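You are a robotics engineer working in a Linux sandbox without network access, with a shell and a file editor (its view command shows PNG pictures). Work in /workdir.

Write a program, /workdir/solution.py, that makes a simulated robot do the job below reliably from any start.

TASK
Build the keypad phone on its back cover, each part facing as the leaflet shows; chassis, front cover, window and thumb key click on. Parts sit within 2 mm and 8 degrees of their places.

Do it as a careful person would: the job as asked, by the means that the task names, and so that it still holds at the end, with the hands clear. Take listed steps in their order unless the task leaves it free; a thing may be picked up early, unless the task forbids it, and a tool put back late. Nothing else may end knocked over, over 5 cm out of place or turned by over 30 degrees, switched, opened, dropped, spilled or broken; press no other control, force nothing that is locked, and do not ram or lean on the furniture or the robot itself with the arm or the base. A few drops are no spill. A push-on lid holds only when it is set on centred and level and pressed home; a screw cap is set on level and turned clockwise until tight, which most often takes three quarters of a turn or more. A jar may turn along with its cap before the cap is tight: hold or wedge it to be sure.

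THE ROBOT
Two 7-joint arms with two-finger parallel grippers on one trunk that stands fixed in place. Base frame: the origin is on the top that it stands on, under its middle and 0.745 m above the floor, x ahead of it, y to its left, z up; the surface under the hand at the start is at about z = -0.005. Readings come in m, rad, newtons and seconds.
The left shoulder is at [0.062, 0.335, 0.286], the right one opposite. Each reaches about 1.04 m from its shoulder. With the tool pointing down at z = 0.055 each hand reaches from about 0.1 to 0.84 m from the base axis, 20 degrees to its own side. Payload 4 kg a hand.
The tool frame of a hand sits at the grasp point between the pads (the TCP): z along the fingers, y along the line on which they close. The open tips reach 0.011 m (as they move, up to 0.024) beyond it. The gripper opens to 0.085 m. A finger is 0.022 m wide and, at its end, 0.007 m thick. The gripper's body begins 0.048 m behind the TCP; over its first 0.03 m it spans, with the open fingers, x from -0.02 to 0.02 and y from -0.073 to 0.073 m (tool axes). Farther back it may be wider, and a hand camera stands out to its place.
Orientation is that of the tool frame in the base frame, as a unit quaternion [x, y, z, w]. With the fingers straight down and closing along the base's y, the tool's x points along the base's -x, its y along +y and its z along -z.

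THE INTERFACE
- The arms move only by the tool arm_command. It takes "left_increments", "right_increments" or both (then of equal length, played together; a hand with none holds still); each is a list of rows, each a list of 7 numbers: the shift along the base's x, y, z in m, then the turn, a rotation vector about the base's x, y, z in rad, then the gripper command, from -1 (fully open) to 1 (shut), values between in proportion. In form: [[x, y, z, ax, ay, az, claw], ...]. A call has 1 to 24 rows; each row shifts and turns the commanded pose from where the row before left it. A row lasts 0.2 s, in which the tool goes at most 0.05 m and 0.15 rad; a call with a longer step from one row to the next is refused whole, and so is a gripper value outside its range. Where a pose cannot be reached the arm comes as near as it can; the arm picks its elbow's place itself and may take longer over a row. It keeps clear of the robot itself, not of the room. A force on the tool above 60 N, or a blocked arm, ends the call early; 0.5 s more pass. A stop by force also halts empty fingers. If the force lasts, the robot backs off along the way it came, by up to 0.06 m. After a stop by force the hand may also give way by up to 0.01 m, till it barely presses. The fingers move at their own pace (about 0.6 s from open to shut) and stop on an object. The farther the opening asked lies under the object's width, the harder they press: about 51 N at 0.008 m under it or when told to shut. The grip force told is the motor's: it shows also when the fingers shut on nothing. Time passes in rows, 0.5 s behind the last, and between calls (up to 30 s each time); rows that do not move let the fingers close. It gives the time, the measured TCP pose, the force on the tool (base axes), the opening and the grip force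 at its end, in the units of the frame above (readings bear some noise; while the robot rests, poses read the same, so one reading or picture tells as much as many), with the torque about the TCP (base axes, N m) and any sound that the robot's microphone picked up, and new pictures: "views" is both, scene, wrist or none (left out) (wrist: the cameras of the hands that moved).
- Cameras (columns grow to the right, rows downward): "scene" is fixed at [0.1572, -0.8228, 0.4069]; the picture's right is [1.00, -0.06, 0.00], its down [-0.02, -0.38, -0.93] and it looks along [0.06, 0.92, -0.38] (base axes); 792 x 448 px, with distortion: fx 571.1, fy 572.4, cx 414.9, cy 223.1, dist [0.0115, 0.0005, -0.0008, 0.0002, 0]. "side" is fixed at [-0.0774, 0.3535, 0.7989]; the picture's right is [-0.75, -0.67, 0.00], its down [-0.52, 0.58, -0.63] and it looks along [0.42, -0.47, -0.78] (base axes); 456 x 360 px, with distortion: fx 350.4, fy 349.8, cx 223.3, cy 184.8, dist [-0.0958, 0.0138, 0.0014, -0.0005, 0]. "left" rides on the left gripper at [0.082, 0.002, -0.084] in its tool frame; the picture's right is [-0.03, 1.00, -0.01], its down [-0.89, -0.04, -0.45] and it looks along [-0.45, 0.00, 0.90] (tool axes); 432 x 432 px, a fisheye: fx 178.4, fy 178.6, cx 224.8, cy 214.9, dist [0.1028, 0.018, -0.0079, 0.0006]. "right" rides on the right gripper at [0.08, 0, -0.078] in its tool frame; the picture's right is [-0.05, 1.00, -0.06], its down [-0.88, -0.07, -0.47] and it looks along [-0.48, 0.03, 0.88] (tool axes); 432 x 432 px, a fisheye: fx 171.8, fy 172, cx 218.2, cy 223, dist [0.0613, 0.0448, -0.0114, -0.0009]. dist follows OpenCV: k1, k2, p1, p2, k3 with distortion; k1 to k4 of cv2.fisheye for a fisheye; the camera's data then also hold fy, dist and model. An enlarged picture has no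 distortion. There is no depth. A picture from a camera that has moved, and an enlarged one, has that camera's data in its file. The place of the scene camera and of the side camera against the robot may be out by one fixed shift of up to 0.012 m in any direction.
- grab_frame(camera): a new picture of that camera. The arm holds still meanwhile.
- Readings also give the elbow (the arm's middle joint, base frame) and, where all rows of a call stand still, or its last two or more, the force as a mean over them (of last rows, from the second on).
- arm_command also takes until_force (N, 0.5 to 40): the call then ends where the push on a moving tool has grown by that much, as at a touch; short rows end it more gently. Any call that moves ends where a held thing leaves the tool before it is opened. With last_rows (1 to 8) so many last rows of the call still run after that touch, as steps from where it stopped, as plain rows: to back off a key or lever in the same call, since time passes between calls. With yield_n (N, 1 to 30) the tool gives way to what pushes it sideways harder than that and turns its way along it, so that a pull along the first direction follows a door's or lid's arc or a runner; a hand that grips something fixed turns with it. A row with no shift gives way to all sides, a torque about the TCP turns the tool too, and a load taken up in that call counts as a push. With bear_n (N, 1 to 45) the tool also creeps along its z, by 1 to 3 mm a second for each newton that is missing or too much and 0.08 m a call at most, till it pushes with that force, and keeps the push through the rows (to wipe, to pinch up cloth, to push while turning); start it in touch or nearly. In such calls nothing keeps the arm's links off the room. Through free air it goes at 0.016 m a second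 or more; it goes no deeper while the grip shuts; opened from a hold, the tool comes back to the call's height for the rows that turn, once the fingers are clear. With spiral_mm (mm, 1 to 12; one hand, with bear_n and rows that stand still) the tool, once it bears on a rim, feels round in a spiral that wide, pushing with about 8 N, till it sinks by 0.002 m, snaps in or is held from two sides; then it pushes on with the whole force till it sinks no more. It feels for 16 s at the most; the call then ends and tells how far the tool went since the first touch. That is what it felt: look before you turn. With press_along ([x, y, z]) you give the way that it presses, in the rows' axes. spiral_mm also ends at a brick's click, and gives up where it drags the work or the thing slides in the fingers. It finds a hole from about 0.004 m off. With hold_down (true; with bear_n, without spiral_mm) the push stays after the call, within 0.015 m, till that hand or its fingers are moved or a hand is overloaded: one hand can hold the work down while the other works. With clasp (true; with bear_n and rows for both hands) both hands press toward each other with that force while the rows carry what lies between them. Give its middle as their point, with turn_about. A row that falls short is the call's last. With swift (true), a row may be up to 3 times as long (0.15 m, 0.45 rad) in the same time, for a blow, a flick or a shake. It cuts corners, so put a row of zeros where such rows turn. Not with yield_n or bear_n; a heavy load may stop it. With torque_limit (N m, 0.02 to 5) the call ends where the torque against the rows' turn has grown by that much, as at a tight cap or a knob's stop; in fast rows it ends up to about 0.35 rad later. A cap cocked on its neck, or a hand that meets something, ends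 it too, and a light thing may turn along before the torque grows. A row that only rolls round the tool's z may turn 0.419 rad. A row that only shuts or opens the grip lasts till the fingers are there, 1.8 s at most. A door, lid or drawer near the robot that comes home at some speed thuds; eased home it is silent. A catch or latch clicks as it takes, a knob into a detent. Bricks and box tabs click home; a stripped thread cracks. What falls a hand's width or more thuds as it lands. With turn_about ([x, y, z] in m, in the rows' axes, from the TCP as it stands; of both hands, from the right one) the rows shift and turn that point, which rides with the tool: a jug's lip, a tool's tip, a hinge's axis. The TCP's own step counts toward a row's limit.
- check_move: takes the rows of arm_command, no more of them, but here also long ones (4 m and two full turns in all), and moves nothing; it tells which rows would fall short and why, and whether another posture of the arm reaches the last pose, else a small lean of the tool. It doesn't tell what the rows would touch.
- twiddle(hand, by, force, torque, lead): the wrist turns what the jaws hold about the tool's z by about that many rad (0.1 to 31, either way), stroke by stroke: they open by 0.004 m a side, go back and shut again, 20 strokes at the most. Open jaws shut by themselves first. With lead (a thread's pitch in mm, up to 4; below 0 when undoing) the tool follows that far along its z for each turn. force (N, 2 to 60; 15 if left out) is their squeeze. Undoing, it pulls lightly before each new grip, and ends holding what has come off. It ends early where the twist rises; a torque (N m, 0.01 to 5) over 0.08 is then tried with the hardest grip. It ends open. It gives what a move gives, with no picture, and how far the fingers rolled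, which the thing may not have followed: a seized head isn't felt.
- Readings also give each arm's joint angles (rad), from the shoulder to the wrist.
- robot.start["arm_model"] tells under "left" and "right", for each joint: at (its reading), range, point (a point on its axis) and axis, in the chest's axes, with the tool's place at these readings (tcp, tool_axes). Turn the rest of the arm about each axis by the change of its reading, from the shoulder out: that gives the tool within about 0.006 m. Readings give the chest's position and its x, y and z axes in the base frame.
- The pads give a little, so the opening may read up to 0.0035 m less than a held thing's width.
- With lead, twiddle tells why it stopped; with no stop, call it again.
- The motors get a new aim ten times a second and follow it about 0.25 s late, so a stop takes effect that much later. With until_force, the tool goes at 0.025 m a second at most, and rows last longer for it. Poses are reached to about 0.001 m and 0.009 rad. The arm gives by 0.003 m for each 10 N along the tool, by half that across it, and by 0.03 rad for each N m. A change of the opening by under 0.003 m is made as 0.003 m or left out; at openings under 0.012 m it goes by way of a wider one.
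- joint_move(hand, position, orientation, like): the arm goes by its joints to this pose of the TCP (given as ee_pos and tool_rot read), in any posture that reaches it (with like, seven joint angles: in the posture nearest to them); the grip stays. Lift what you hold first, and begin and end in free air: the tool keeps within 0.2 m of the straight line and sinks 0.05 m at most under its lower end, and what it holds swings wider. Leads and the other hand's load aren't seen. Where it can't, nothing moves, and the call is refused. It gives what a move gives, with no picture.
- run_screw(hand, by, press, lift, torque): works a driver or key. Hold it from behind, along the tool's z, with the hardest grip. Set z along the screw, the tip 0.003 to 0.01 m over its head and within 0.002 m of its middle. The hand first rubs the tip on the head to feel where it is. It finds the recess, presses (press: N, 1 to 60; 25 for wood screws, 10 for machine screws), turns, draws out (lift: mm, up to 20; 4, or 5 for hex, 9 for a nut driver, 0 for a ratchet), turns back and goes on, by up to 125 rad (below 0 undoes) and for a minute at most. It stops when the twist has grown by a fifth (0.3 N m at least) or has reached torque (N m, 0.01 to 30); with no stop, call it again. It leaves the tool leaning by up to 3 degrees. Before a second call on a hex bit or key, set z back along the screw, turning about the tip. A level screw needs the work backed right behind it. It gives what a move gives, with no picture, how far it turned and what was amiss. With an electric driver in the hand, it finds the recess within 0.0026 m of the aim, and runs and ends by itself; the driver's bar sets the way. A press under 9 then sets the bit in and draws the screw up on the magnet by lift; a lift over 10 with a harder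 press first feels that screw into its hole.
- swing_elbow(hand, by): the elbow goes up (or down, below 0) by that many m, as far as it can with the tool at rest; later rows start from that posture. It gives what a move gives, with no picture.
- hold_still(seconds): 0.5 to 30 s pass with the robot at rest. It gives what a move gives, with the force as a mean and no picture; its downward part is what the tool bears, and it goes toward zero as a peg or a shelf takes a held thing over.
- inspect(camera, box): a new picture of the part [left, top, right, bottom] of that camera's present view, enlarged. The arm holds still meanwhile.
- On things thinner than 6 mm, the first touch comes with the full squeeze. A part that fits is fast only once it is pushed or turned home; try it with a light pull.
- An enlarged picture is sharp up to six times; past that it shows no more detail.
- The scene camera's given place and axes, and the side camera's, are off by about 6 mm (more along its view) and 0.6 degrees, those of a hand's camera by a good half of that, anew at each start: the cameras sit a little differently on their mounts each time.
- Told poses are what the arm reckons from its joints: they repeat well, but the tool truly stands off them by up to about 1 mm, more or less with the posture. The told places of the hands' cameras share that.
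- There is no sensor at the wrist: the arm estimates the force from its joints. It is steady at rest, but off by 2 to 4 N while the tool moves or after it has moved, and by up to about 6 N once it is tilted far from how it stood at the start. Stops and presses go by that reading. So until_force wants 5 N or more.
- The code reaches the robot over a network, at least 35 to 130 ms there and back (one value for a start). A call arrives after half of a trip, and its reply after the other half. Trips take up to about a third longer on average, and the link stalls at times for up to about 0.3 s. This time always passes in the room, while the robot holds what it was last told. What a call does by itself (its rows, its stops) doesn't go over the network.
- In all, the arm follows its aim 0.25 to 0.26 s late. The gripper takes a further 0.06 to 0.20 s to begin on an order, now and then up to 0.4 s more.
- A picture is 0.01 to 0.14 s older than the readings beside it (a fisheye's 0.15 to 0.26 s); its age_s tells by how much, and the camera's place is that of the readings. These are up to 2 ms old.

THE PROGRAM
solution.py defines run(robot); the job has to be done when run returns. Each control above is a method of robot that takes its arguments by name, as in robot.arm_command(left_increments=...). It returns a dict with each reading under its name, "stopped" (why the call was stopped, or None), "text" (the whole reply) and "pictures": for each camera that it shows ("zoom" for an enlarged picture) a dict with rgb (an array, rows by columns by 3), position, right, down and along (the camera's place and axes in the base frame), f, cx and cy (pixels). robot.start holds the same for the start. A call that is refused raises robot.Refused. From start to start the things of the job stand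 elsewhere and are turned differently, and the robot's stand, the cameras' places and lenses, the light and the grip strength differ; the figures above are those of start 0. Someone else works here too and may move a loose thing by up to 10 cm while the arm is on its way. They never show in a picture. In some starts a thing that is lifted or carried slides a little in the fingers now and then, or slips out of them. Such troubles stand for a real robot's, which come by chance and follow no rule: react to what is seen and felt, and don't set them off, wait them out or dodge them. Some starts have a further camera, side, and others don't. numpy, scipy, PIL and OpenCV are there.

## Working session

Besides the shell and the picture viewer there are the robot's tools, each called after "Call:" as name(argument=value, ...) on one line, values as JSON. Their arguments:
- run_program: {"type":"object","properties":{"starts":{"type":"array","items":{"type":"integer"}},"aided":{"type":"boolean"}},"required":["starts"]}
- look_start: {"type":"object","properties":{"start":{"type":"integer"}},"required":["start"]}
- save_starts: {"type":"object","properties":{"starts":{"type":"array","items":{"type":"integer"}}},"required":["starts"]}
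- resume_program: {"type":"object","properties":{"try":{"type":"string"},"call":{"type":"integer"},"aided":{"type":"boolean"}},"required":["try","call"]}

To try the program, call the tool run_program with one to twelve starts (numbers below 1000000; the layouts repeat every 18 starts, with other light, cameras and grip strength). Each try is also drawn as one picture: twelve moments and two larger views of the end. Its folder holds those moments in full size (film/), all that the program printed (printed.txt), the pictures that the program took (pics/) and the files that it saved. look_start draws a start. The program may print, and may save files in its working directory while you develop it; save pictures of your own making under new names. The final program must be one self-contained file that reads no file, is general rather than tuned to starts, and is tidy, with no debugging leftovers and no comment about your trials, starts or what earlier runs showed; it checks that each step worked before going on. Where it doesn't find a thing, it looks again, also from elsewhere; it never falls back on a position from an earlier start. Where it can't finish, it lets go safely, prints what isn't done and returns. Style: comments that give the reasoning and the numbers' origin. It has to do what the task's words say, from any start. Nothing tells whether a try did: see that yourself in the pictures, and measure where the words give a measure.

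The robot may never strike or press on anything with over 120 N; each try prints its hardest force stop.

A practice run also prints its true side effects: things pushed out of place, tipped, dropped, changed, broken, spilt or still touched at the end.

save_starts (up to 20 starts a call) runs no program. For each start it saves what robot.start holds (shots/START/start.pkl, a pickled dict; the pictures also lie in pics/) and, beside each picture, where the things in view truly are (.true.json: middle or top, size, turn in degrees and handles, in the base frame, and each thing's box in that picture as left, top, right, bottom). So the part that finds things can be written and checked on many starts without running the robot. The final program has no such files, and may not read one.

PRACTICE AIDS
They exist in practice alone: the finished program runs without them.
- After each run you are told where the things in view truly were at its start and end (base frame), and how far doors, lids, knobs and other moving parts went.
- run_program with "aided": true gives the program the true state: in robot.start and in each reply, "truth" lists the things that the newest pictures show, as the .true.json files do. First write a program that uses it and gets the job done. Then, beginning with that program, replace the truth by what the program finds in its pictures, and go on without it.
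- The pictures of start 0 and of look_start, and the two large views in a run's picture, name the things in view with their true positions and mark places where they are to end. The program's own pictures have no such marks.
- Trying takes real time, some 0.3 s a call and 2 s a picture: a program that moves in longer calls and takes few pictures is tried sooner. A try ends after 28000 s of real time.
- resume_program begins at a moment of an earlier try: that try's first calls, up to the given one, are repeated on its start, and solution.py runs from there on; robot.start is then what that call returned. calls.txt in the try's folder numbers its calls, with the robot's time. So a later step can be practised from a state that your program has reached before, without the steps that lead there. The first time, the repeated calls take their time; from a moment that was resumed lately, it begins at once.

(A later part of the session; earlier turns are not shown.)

View /tmp/m.png

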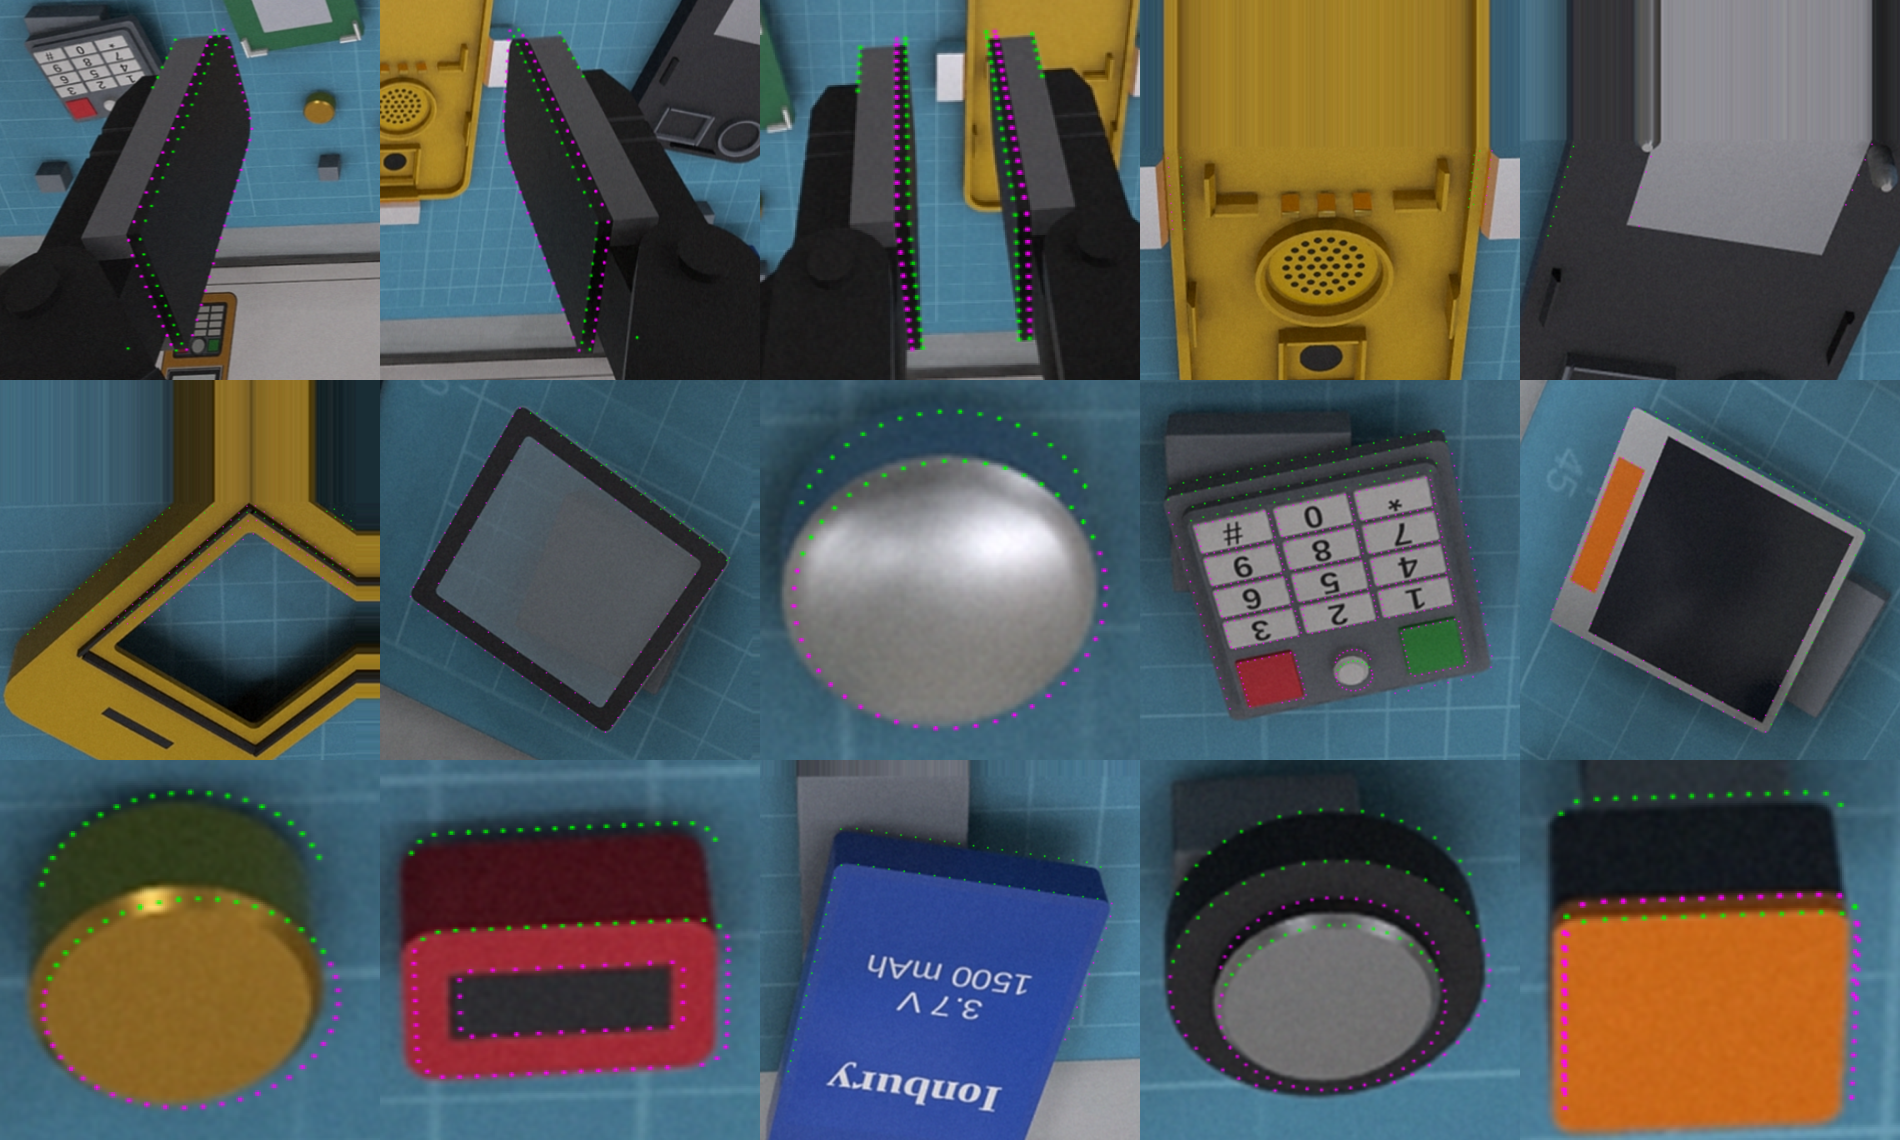

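```bash
cd /workdir; ls; ls dev dev/src; wc -l dev/src/*.py dev/*.py
```

```text
dev
pics
runs
shots
solution.py
start0
dev:
ba.py
base0.py
build.sh
collect.py
data.py
layouts.py
lib.py
mont.py
ortho.py
probe.py
src
stats_.py

dev/src:
00_head.py
10_models.py
15_shape.py
20_view.py
30_fit.py
50_arm.py
   77 dev/src/00_head.py
   64 dev/src/10_models.py
  131 dev/src/15_shape.py
   42 dev/src/20_view.py
  159 dev/src/30_fit.py
  115 dev/src/50_arm.py
   58 dev/ba.py
   45 dev/base0.py
   49 dev/collect.py
   35 dev/data.py
   28 dev/layouts.py
  588 dev/lib.py
   11 dev/mont.py
   25 dev/ortho.py
   27 dev/probe.py
    3 dev/stats_.py
 1457 total
```

```bash
cd /workdir/dev; cat src/00_head.py src/10_models.py src/15_shape.py
```

```text
"""Build the keypad phone on its back cover.

Lengths are in mm and poses are 4 x 4 matrices in the base frame; metres appear
only where the robot is called.
"""
import itertools
from collections import namedtuple

import cv2
import numpy as np
from scipy.spatial.transform import Rotation


# ------------------------------------------------------------------ poses

def shift(x=0.0, y=0.0, z=0.0):
    pose = np.eye(4)
    pose[:3, 3] = x, y, z
    return pose


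def turn(x=0.0, y=0.0, z=0.0):
    """The pose of a rotation vector."""
    pose = np.eye(4)
    pose[:3, :3] = cv2.Rodrigues(np.array([x, y, z], float))[0]
    return pose


def nudge(six):
    """The pose of three shifts and a rotation vector."""
    return shift(*six[:3]) @ turn(*six[3:6])


def inv(pose):
    return np.linalg.inv(pose)


def apply(pose, points):
    return np.asarray(points, float) @ pose[:3, :3].T + pose[:3, 3]


def rotvec(pose):
    return Rotation.from_matrix(pose[:3, :3]).as_rotvec()


def placed(pose, point):
    """The same orientation at another point."""
    pose = pose.copy()
    pose[:3, 3] = point
    return pose


def heading(pose):
    return np.arctan2(pose[1, 0], pose[0, 0])


def tilt(pose):
    """The angle between a part's top side and the vertical."""
    return np.arccos(np.clip(pose[2, 2], -1, 1))


def wrap(angle, period=2 * np.pi):
    return (angle + period / 2) % period - period / 2


def norm(vectors):
    return np.linalg.norm(vectors, axis=-1)


def unit(vectors):
    return vectors / np.maximum(norm(vectors), 1e-9)[..., None]


# Fingers straight down, closing along y, the hand camera on the robot's side.
DOWN = np.diag([-1.0, 1.0, -1.0, 1.0])


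# ------------------------------------------------------------------ shapes

Slab = namedtuple("Slab", "colour w h z0 z1 x y r kind")


def box(colour, w, h, z0, z1, x=0.0, y=0.0, r=0.0):
    """A prism on a w x h rectangle with corners of radius r."""
    return Slab(colour, w, h, z0, z1, x, y, r, "solid")


def disc(colour, d, z0, z1, x=0.0, y=0.0):
    return box(colour, d, d, z0, z1, x, y, d / 2)


def cut(*args, **kwargs):
    """A hollow in the solids listed before it."""
    return box(*args, **kwargs)._replace(kind="cut")


def mark(colour, w, h, z, x=0.0, y=0.0, r=0.0):
    """A flat patch of another colour on a face at height z."""
    return Slab(colour, w, h, z, z, x, y, r, "mark")


def dot(colour, d, z, x=0.0, y=0.0):
    return mark(colour, d, d, z, x, y, d / 2)


SHAPES = {
    "back cover": [
        box("yellow", 52, 118, 0, 5, r=8), cut("yellow", 48, 114, 1.8, 5, r=6),
        dot("black", 8, 1.8, y=44),
        *[dot("black", 1.3, 1.8, 6.6 * np.cos(a), 20 + 6.6 * np.sin(a))
          for a in np.radians(range(0, 360, 20))]],
    "camera": [box("black", 12, 12, 0, 6, r=1.2), box("orange", 12, 12, 6, 7, r=1.2)],
    "speaker": [disc("black", 20, 0, 4.5), disc("steel", 14, 4.5, 6.8)],
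    "battery": [
        box("blue", 36, 54, 0, 7.5, r=1.5),
        *[mark("gold", 4, 5.5, 7.5, x, 24.25) for x in (-6, 0, 6)]],
    "chassis": [box("black", 52, 118, 0, 7, r=8), mark("steel", 30, 60, 7, y=-18)],
    "buzzer": [disc("gold", 12, 0, 5.8)],
    "earpiece": [box("red", 14, 9, 0, 6, r=1.5), mark("black", 10, 4, 6)],
    "board": [
        box("green", 44, 92, 0, 3, r=1.5), mark("steel", 25, 23.4, 3, y=25.8),
        mark("black", 16.3, 3.5, 3, y=8.8),
        *[dot("gold", 5.8, 3, x, -10.35 - 6.9 * row) for x in (-10.7, 0, 10.7) for row in range(5)]],
    "screen": [
        box("steel", 38, 40, 0, 4.2, r=1), mark("glass", 35, 32, 4.2, y=2.5),
        mark("orange", 22, 4.4, 4.2, y=-17)],
    "keypad": [
        box("grey", 40, 40, 0, 3, r=1.5), box("grey", 35.6, 35.6, 3, 6.5, r=2),
        mark("green", 8.4, 8.4, 6.5, -12, 11.2), mark("red", 8.4, 8.4, 6.5, 12, 11.2),
        disc("white", 5.2, 6.5, 9, y=11.2),
        *[mark("white", 10.2, 4.8, 6.5, x, 2.05 - 5.47 * row) for x in (-11.2, 0, 11.2) for row in range(4)]],
    "front cover": [
        box("yellow", 52, 118, 0, 9.5, r=8), mark("black", 16, 2.4, 9.5, y=46.8),
        box("black", 43.4, 45.2, 9.5, 11, y=15), cut("black", 40.7, 42.7, 9.5, 11, y=15),
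        cut("yellow", 34.6, 36.6, 7.5, 9.5, y=15, r=1.5), cut("yellow", 37, 37, 7.5, 9.5, y=-33, r=2.5),
        cut("yellow", 48, 114, 0, 7.5, r=6)],
    "window": [box("black", 39.6, 41.6, 0, 2.6, r=1.2), mark("clear", 33, 35, 2.6, r=0.8)],
    "thumb key": [disc("steel", 12.4, 0, 3.7)],
}


def tip_reach(gap):
    """How far the fingertips stand beyond the TCP: they swing on 57.5 mm links,
    from 10.6 mm when open to 23.8 mm when shut."""
    return np.sqrt(57.5 ** 2 - (gap / 2 - 5.6) ** 2) - 33.4


# One finger in its own axes: y from the tip toward the palm, z outward from the gripping face.
FINGER = [box("rubber", 22, 37.5, 0, 1.3, y=18.75, r=1.5), box("pad", 22, 37.5, 1.3, 6.6, y=18.75, r=1.5),
          box("unseen", 16, 30, 6.6, 21, y=25)]

# Typical look of each material in the hand cameras.
RGB = {"yellow": (190, 145, 40), "black": (55, 55, 58), "orange": (220, 120, 50), "steel": (170, 170, 172),
       "blue": (55, 75, 170), "gold": (215, 185, 85), "red": (175, 45, 55), "green": (45, 115, 65),
       "glass": (42, 44, 50), "grey": (100, 102, 110), "white": (200, 198, 198), "clear": (105, 125, 140),
       "rubber": (28, 28, 30), "pad": (115, 115, 120), "unseen": (30, 30, 30), "ground": (85, 130, 155)}
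MATERIALS = list(RGB)
GROUND, UNSEEN = MATERIALS.index("ground"), MATERIALS.index("unseen")
PALETTE = np.array(list(RGB.values()), float)

Hits = namedtuple("Hits", "depth material upright face")


def outside(slab, points):
    """Distance of points from a slab's outline, seen from above; negative inside."""
    beyond = np.abs(points[..., :2] - (slab.x, slab.y)) - (slab.w / 2 - slab.r, slab.h / 2 - slab.r)
    return norm(np.maximum(beyond, 0)) + np.minimum(beyond.max(-1), 0) - slab.r


def outline(slab):
    """Points along a slab's outline, with their outward normals."""
    half = np.array([slab.w, slab.h]) / 2 - slab.r
    spacing = np.clip((slab.w + slab.h) / 30, 0.7, 2.0) * (1.5 if slab.kind == "mark" else 1)
    points, normals = [], []
    corners = half * [(1, 1), (-1, 1), (-1, -1), (1, -1)]
    for k in range(4):
        count = int(round(norm(corners[k] - corners[k - 1]) / spacing))
        bend = int(round(slab.r * np.pi / 2 / spacing))
        stops = [(corners[k - 1] + (corners[k] - corners[k - 1]) * (i + 0.5) / count, k) for i in range(count)]
        stops += [(corners[k], k + (i + 0.5) / bend) for i in range(bend)]
        for centre, quarter in stops:
            normals.append([np.cos(quarter * np.pi / 2), np.sin(quarter * np.pi / 2), 0])
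            points.append([*(centre + (slab.x, slab.y)), 0] + slab.r * np.array(normals[-1]))
    return np.reshape(points, (-1, 3)), np.reshape(normals, (-1, 3))


class Shape:
    """Slabs at their true size: their edges, and what a ray meets first."""

    def __init__(self, slabs, scale=1.0):
        self.slabs = [Slab(s.colour, *(scale * np.array(s[1:-1], float)), s.kind) for s in slabs]
        self.body = self.slabs[0]
        self.height = max(s.z1 for s in self.slabs)
        self.radius = np.hypot(self.body.w / 2 - self.body.r, self.body.h / 2 - self.body.r) + self.body.r
        self.middle = np.array([self.body.x, self.body.y, self.height / 2])
        rims = []
        for slab in self.slabs:
            points, normals = outline(slab)
            for z, cap in ((slab.z1, 1), (slab.z0, -1))[:1 if slab.kind == "mark" else 2]:
                cap = cap if slab.kind == "solid" else 0
                rims.append(np.c_[points + (0, 0, z), normals, np.full(len(points), cap)])
        rims = np.concatenate(rims)
        self.points, self.normals, self.caps = rims[:, :3], rims[:, 3:6], rims[:, 6]

    @staticmethod
    def span(slab, origins, rays):
        """Where rays enter and leave a slab, and whether they do so by its sides."""
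        count = 4 if slab.r == 0 else 8 if slab.r < 1.6 else 32
        angles = np.arange(count) * 2 * np.pi / count
        sides = np.stack([np.cos(angles), np.sin(angles), 0 * angles], axis=1)
        reach = np.abs(sides) @ (slab.w / 2 - slab.r, slab.h / 2 - slab.r, 0) + slab.r + sides @ (slab.x, slab.y, 0)
        planes = np.vstack([sides, (0, 0, 1), (0, 0, -1)]).T
        rate = rays @ planes
        rate[rate == 0] = 1e-12
        depth = (np.r_[reach, slab.z1, -slab.z0] - origins @ planes) / rate
        entries, exits = np.where(rate < 0, depth, -np.inf), np.where(rate > 0, depth, np.inf)
        near, far = entries.max(1), exits.min(1)
        miss = near >= far
        near[miss] = far[miss] = np.inf
        return near, far, entries.argmax(1) < count, exits.argmin(1) < count

    def cast(self, origins, rays):
        spans = {i: self.span(s, origins, rays) for i, s in enumerate(self.slabs) if s.kind != "mark"}
        depth, face = np.full(len(rays), np.inf), np.full(len(rays), -1)
        upright = np.zeros(len(rays), bool)
        for i, (near, far, near_side, far_side) in spans.items():
            at, side = (near, near_side) if self.slabs[i].kind == "solid" else (far, far_side)
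            filled = np.zeros(len(rays), bool)
            for j, (start, end, _, _) in spans.items():
                filled[(start < at + 0.01) & (at + 0.01 < end)] = self.slabs[j].kind == "solid"
            first = filled & (at < depth)
            depth[first], face[first], upright[first] = at[first], i, side[first]
        flat = np.flatnonzero((face >= 0) & ~upright)
        spots = np.broadcast_to(origins, rays.shape)[flat] + rays[flat] * depth[flat, None]
        for i, slab in enumerate(self.slabs):
            if slab.kind == "mark":
                face[flat[(np.abs(spots[:, 2] - slab.z1) < 0.6) & (outside(slab, spots) < 0)]] = i
        materials = np.array([MATERIALS.index(s.colour) for s in self.slabs] + [GROUND])
        return Hits(depth, materials[face], upright, face)


def cast(things, origins, rays):
    """What rays meet first among (shape, pose) pairs; faces of later things count from 100 up."""
    best = None
    for k, (shape, pose) in enumerate(things):
        back = inv(pose)
        hits = shape.cast(apply(back, origins), rays @ back[:3, :3].T)
        hits = hits._replace(face=hits.face + 100 * k)
        best = hits if best is None else Hits(*(np.where(hits.depth < best.depth, a, b) for a, b in zip(hits, best)))
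    return best


def paint(hits, ground=RGB["ground"]):
    """The colours to expect; the light comes from above, so sides are darker."""
    colours = PALETTE[hits.material] * np.where(hits.upright, 0.55, 1)[:, None]
    return np.where((hits.material == GROUND)[:, None], ground, colours)


FINGER_SHAPE = Shape(FINGER)
LINKAGE_SHAPE = Shape([box("unseen", 44, 150, -60, 0)])


def finger_poses(gap):
    return [turn(z=a) @ shift(0, gap / 2, tip_reach(gap)) @ turn(x=-np.pi / 2) for a in (0, np.pi)]


def hand_things(view):
    """The fingers and their linkage, which hide part of a hand camera's picture."""
    return [*[(FINGER_SHAPE, view.tool @ pose) for pose in finger_poses(view.gap)],
            (LINKAGE_SHAPE, view.tool @ shift(z=tip_reach(view.gap) - 38))]
```

```bash
cd /workdir/dev; cat src/20_view.py src/30_fit.py src/50_arm.py
```

```text
# ------------------------------------------------------------------ pictures

class View:
    """A picture with its lens and the camera's pose (x right, y down, z along)."""

    def __init__(self, picture, arm=None):
        self.rgb = np.asarray(picture["rgb"], np.uint8)
        self.focal = np.array([picture["f"], picture.get("fy", picture["f"])], float)
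        self.centre = np.array([picture["cx"], picture["cy"]], float)
        self.fisheye = np.array(picture["dist"]) if picture.get("model") == "fisheye" else None
        axes = np.stack([picture["right"], picture["down"], picture["along"]], axis=1)
        self.told = shift(*1000 * np.array(picture["position"]))
        self.told[:3, :3] = Rotation.from_matrix(axes).as_matrix()
        self.pose = self.told
        if arm:
            self.pose = self.told @ arm.camera_fix
            # The camera's axes are told with one more digit than the tool's.
            self.tool = self.told @ inv(arm.mount)
            self.gap = arm.gap

    def pixels(self, local):
        """Where points given in the camera's axes fall in the picture."""
        side, depth = local[..., :2], local[..., 2:]
        if self.fisheye is None:
            return side / np.maximum(depth, 1e-3) * self.focal + self.centre
        angle = np.arctan2(norm(side)[..., None], depth)
        angle = angle * np.polyval([*self.fisheye[::-1], 1], np.minimum(angle, 1.5) ** 2)
        return unit(side) * angle * self.focal + self.centre

    def project(self, points):
        return self.pixels(apply(inv(self.pose), points))

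    def rays(self, pixels):
        """Lines of sight of an enlarged picture's pixels, in the base axes."""
        side = (pixels - self.centre) / self.focal
        return unit(np.concatenate([side, np.ones_like(side[..., :1])], axis=-1)) @ self.pose[:3, :3].T

    def covers(self, pixels, margin=0):
        size = np.array(self.rgb.shape[1::-1])
        return np.all((pixels >= margin) & (pixels <= size - 1 - margin), axis=-1)


# ------------------------------------------------------------------ fitting shapes to pictures

def sample(image, pixels):
    """The image's values at pixel positions; the leading axes are kept."""
    flat = np.asarray(pixels, np.float32).reshape(len(pixels), -1, 2)
    values = cv2.remap(image, flat, None, cv2.INTER_LINEAR, borderMode=cv2.BORDER_REPLICATE)
    return values.reshape(pixels.shape[:-1] + image.shape[2:])


class Edges:
    """The edges of a posed shape that one picture should show."""

    def __init__(self, view, shape, pose, others=()):
        self.view = view
        eye = view.pose[:3, 3]
        sight = apply(inv(pose), eye) - shape.points
        pixels = view.project(apply(pose, shape.points))
        facing = (shape.caps * sight[:, 2] >= 0) | ((sight * shape.normals).sum(1) > 0)
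        keep = facing & view.covers(pixels, 4)
        points, pixels = shape.points[keep], pixels[keep]
        along = unit(view.project(apply(pose, points + 0.1 * np.cross(shape.normals[keep], (0, 0, 1)))) - pixels)
        across = along[:, ::-1] * (1, -1)
        self.zoom = view.focal[0] / max(apply(inv(view.pose) @ pose, shape.middle)[2], 30)      # px per mm

        # A ray 0.25 mm to either side tells what lies there and whether something is in front.
        things = [(shape, pose), *others]
        before, after = (cast(things, eye, view.rays(pixels + k * self.zoom * across)) for k in (-0.25, 0.25))
        nearest = np.minimum(before.depth, after.depth) - norm(apply(pose, points) - eye)
        step = paint(after) - paint(before)
        keep = (np.abs(nearest) < 1.5) & (norm(step) > 1) & (before.material != UNSEEN) & (after.material != UNSEEN)
        self.points, self.pixels, self.across = points[keep], pixels[keep], across[keep]
        self.step = unit(step[keep])
        self.materials = before.material[keep], after.material[keep]
        # A crease between faces of one colour shows only by shading, and an edge
        # at a side face lies in shadow or mirrors the mat: both count for less.
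        sided = np.where(before.depth < after.depth, before.upright, after.upright) & (
            np.abs(np.minimum(before.depth, 1e4) - np.minimum(after.depth, 1e4)) > 1.5)
        self.trust = np.where(before.material == after.material, 0.4, np.where(sided, 0.5, 1.0))[keep]

    def sweep(self, radius):
        """The shift in the picture, up to `radius` mm, that lays the edges best on its own."""
        shrink = min(1.0, 2.5 / self.zoom)      # 0.4 mm a pixel forgives a slightly wrong shape
        image = cv2.resize(self.view.rgb, None, fx=shrink, fy=shrink, interpolation=cv2.INTER_AREA)
        image = cv2.GaussianBlur(image.astype(np.float32), (0, 0), 1.0)
        reach = int(radius * self.zoom * shrink) + 1
        slopes = np.concatenate([cv2.Sobel(image, -1, *order) / 8 for order in ((1, 0), (0, 1))], axis=2)
        slopes /= (norm(slopes) + 0.04 * (image.mean(2) + 30))[..., None]
        slopes = np.pad(slopes, ((reach, reach + 2), (reach, reach + 2), (0, 0)))
        votes = np.zeros((2 * reach + 1,) * 2, np.float32)
        spots = np.round((self.pixels + 0.5) * shrink - 0.5).astype(int)
        for (u, v), across, step, trust in zip(spots, self.across, self.step, self.trust):
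            votes += slopes[v:v + 2 * reach + 1, u:u + 2 * reach + 1] @ np.outer(across, trust * step).astype(np.float32).ravel()
        v, u = np.unravel_index(votes.argmax(), votes.shape)
        return np.array([u - reach, v - reach]) / shrink, votes.max() / max(self.trust.sum(), 1)

    def search(self, radius):
        """Find the four likeliest steps in the picture within `radius` mm across each edge point."""
        reach = int(radius * self.zoom) + 6
        offsets = np.arange(-reach, reach + 1.0)
        lines = self.pixels[:, None] + offsets[:, None] * self.across[:, None]
        along = (self.across[:, ::-1] * (1, -1))[:, None]
        image = self.view.rgb.astype(np.float32)
        profile = sum(sample(image, lines + k * along) for k in (-1.5, -0.5, 0.5, 1.5)) / 4
        slope = cv2.filter2D(profile, -1, np.array([[-0.1, -0.4, -0.5, 0, 0.5, 0.4, 0.1]]), borderType=cv2.BORDER_REPLICATE)
        size = norm(slope)
        contrast = size / (profile.mean(2) + 30)
        agreement = np.clip((unit(slope) * self.step[:, None]).sum(2) + 0.3, 0, 1)
        weight = contrast ** 2 / (contrast ** 2 + 0.15 ** 2) * (0.3 + 0.7 * agreement)
        left, middle, right = size[:, :-2], size[:, 1:-1], size[:, 2:]
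        weight = weight[:, 1:-1] * ((middle >= left) & (middle > right))
        offsets = offsets[1:-1] + 0.5 * (left - right) / np.minimum(left + right - 2 * middle, -1e-6)
        best = np.argsort(-weight, axis=1)[:, :4]
        self.offsets, self.weights = (np.take_along_axis(a, best, 1) for a in (offsets, weight))
        self.offsets = np.clip(self.offsets, -reach, reach)
        return self

    def travel(self, local):
        """How many pixels each edge point moves across itself when the shape stands at `local`."""
        return ((self.view.pixels(apply(local, self.points)) - self.pixels) * self.across).sum(1)


def settle(edges, place, start, spread, firmness, blur, seeds):
    """Move the parameters until the edges lie on steps in the pictures.

    place(x) gives each shape's pose in its camera. Every point is drawn softly to its
    candidate steps while the range shrinks from `blur` mm to about a pixel; several
    seeds, scattered by `spread`, guard against settling on a neighbouring edge.
    `firmness` is one over the standard deviation that each parameter has about zero.
    Returns the parameters and, for each set of edges, the share that found a step.
    """
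    def travel(x):
        return np.concatenate([e.travel(local) for e, local in zip(edges, place(x))])

    base = travel(start)
    rates = np.stack([travel(start + 1e-4 * axis) - base for axis in np.eye(len(start))], axis=1) / 1e-4
    offsets = np.concatenate([e.offsets for e in edges]) - base[:, None]
    weights, trust = np.concatenate([e.weights for e in edges]), np.concatenate([e.trust for e in edges])
    zoom = np.concatenate([np.full(len(e.points), e.zoom) for e in edges])
    moves = np.random.default_rng(0).normal(size=(seeds, len(start))) * spread
    moves[0] = 0
    for width in np.geomspace(blur, 0.1, 9):
        width = np.hypot(width * zoom, 0.6)[:, None]
        misses = offsets - (moves @ rates.T)[..., None]
        pulls = weights * np.exp(-0.5 * (misses / width) ** 2)
        # Neighbouring points share their errors, so about ten of them count as one.
        share = trust / (pulls.sum(2) + 0.15) / (10 * width[:, 0] ** 2)
        stiffness = (rates.T * (share * pulls.sum(2))[:, None]) @ rates + np.diag(firmness ** 2)
        push = (share * (pulls * misses).sum(2)) @ rates - (start + moves) * firmness ** 2
        moves = moves + np.linalg.solve(stiffness, push[..., None])[..., 0]
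    found = pulls.max(2) * trust
    best = np.argmax(found.sum(1) - (((start + moves) * firmness) ** 2).sum(1))
    ends = np.cumsum([len(e.points) for e in edges])[:-1]
    return start + moves[best], [f.sum() / e.trust.sum() for f, e in zip(np.split(found[best], ends), edges)]


def fit(views, shape, pose, leeway, others=(), radius=2.5):
    """The pose near `pose` at which the shape's edges fit the pictures, and the share that fit.

    leeway: how far the pose may be off, as six standard deviations along and about
    the base axes, about the shape's middle.
    """
    middle = shift(*apply(pose, shape.middle))

    def posed(x):
        return middle @ nudge(x) @ inv(middle) @ pose

    # The arm misjudges its own place a little differently in each posture (0.15 mm between near ones).
    extra = 3 * (len(views) - 1)
    firmness = 1 / np.r_[leeway, [0.15] * extra]
    spread = np.r_[np.minimum(leeway, [radius / 2.5] * 3 + [radius / 2.5 / shape.radius] * 3), [0] * extra]

    def place(x):
        drifts = np.vstack([np.zeros(3), x[6:].reshape(-1, 3)])
        return [inv(view.pose) @ shift(*drift) @ posed(x) for view, drift in zip(views, drifts - drifts.mean(0))]

    x = np.zeros(6 + extra)
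    for reach, blur, seeds in ((radius, radius / 4, 16), (1.2, 0.3, 1), (0.6, 0.15, 1)):
        edges = [Edges(view, shape, posed(x), [*others, *hand_things(view)]) for view in views]
        if min(len(e.points) for e in edges) < 12:
            return pose, 0.0
        x, shares = settle([e.search(reach) for e in edges], place, x, spread, firmness, blur, seeds)
    return posed(x), float(np.mean(shares))


def crossing(origins, rays, guess, pull):
    """The point nearest to all rays; `pull` draws it weakly to the guess, which one ray needs."""
    across = [np.eye(3) - np.outer(ray, ray) for ray in rays]
    return np.linalg.solve(sum(across) + pull * np.eye(3), sum(a @ o for a, o in zip(across, origins)) + pull * guess)


def align(views, shape, pose, radius, others=()):
    """Shift a pose by up to `radius` mm so that its edges meet each picture's; also how well they do."""
    middle = apply(pose, shape.middle)
    sweeps = [Edges(view, shape, pose, [*others, *hand_things(view)]).sweep(radius) for view in views]
    rays = [view.rays(view.project(middle) + moved) for view, (moved, _) in zip(views, sweeps)]
    point = crossing([view.pose[:3, 3] for view in views], rays, middle, 1e-3)
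    return shift(*(point - middle)) @ pose, np.mean([vote for _, vote in sweeps])


# ------------------------------------------------------------------ arms

class Trouble(Exception):
    """A step did not work as planned; the caller looks again and retries."""


class Arm:
    """One arm with its gripper and hand camera."""

    ROW_MM, ROW_RAD = 40.0, 0.14      # a row may take 50 mm and 0.15 rad

    def __init__(self, robot, side):
        self.robot, self.side = robot, side
        self.sign = 1 if side == "left" else -1
        self.read(robot.start)
        self.aim, self.opening = self.pose, 85.0
        self.lens = View(robot.start["pictures"][side])
        self.mount = inv(self.pose) @ self.lens.told
        self.camera_fix = np.eye(4)

    def read(self, reply):
        self.pose = shift(*1000 * np.array(reply[self.side + "_ee_pos"]))
        self.pose[:3, :3] = Rotation.from_quat(reply[self.side + "_tool_rot"]).as_matrix()
        self.gap = 1000 * reply[self.side + "_finger_gap"]
        self.force = np.array(reply[self.side + "_ft_force"])
        self.joints = np.array(reply[self.side + "_joint angles"])
        self.text = reply["text"]

    def row(self, start, goal, way=0):
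        """The step between two poses; way adds whole turns about the vertical."""
        spin = rotvec(goal @ inv(start))
        return np.r_[(goal[:3, 3] - start[:3, 3]) / 1000, spin, 1 - 2 * self.opening / 85]

    def rows(self, path, pace):
        rows = []
        for start, goal in zip([self.aim, *path], path):
            row = self.row(start, goal)
            count = max(1, int(np.ceil(max(1000 * norm(row[:3]) / pace, norm(row[3:6]) / self.ROW_RAD))))
            rows += [[*(row[:6] / count).tolist(), float(row[6])]] * count
        return rows

    def follow(self, *path, pace=ROW_MM, rest=0, **options):
        """Go through the poses, then stand for `rest` rows. Returns why it stopped, or None."""
        rows = self.rows([*path, *[path[-1]] * rest], pace)
        for first in range(0, len(rows), 24):
            reply = self.robot.arm_command(**{self.side + "_increments": rows[first:first + 24]}, **options)
            self.read(reply)
            if reply["stopped"]:
                self.aim = self.pose
                return reply["stopped"]
        self.aim = path[-1]
        return None

    def can_follow(self, path):
        rows = [self.row(a, b).tolist() for a, b in zip([self.aim, *path], path)]
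        try:
            self.check = self.robot.check_move(**{self.side + "_increments": rows})["text"]
            return "short" not in self.check
        except self.robot.Refused as e:
            self.check = str(e)
            return False

    def swing(self, pose, joints):
        """Go by the joints, which also puts the arm into a known posture."""
        self.read(self.robot.joint_move(
            hand=self.side, position=(pose[:3, 3] / 1000).tolist(),
            orientation=Rotation.from_matrix(pose[:3, :3]).as_quat().tolist(), like=joints))
        self.aim = pose if norm(self.pose[:3, 3] - pose[:3, 3]) < 3 else self.pose

    def park(self):
        """Fold up high over the arm's own column, clear of the other arm and of the wall."""
        self.swing(shift(220, 388 * self.sign, 500) @ turn(z=1.39 * self.sign) @ DOWN,
                   [-0.35, -0.25, 0, 1.3, 0, 2.0, 2.1])

    def get_ready(self):
        """Elbow up and the hand over the work, higher than the leaflet's top."""
        self.swing(shift(260, 120 * self.sign, 340) @ DOWN, [0.8, 0.1, 0, 1.6, 0, 1.4, 2.3])

    def set_opening(self, opening):
        self.opening = float(np.clip(opening, 0, 85))
        return self.follow(self.aim, rest=1)

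    def glance(self):
        return View(self.robot.grab_frame(camera=self.side)["pictures"][self.side], self)

    def zoom(self, points):
        """An enlarged picture that just holds these points."""
        pixels = self.lens.pixels(apply(inv(self.pose @ self.mount @ self.camera_fix), points))
        size = self.lens.rgb.shape[0]
        low, high = np.clip(pixels.min(0), 0, size), np.clip(pixels.max(0), 0, size)
        half = max((high - low).max() / 2, size / 13)      # no more detail past six times
        middle = np.clip((low + high) / 2, half, size - half)
        frame = [int(round(v)) for v in (*(middle - half), *(middle + half))]
        return View(self.robot.inspect(camera=self.side, box=frame)["pictures"]["zoom"], self)


def route(start, goal, height, long_way=False):
    """Up to `height`, across while turning about the vertical, and down to the goal."""
    above = [placed(p, [*p[:2, 3], max(p[2, 3], height)]) for p in (start, goal)]
    swing = wrap(heading(goal) - heading(start))
    lean = rotvec(turn(z=-swing) @ goal @ inv(start))
    if long_way:
        swing -= np.copysign(2 * np.pi, swing)
    steps = int(abs(swing) / 2.5) + 1      # a single step must stay under half a turn
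    across = [placed(turn(z=swing * k) @ turn(*lean * k) @ start,
                     (1 - k) * above[0][:3, 3] + k * above[1][:3, 3])
              for k in np.arange(1, steps + 1) / steps]
    return [above[0], *across, goal]


def ring(point, radius):
    angles = np.arange(8) * np.pi / 4
    return point + radius * np.stack([np.cos(angles), np.sin(angles), 0 * angles], axis=1)
```

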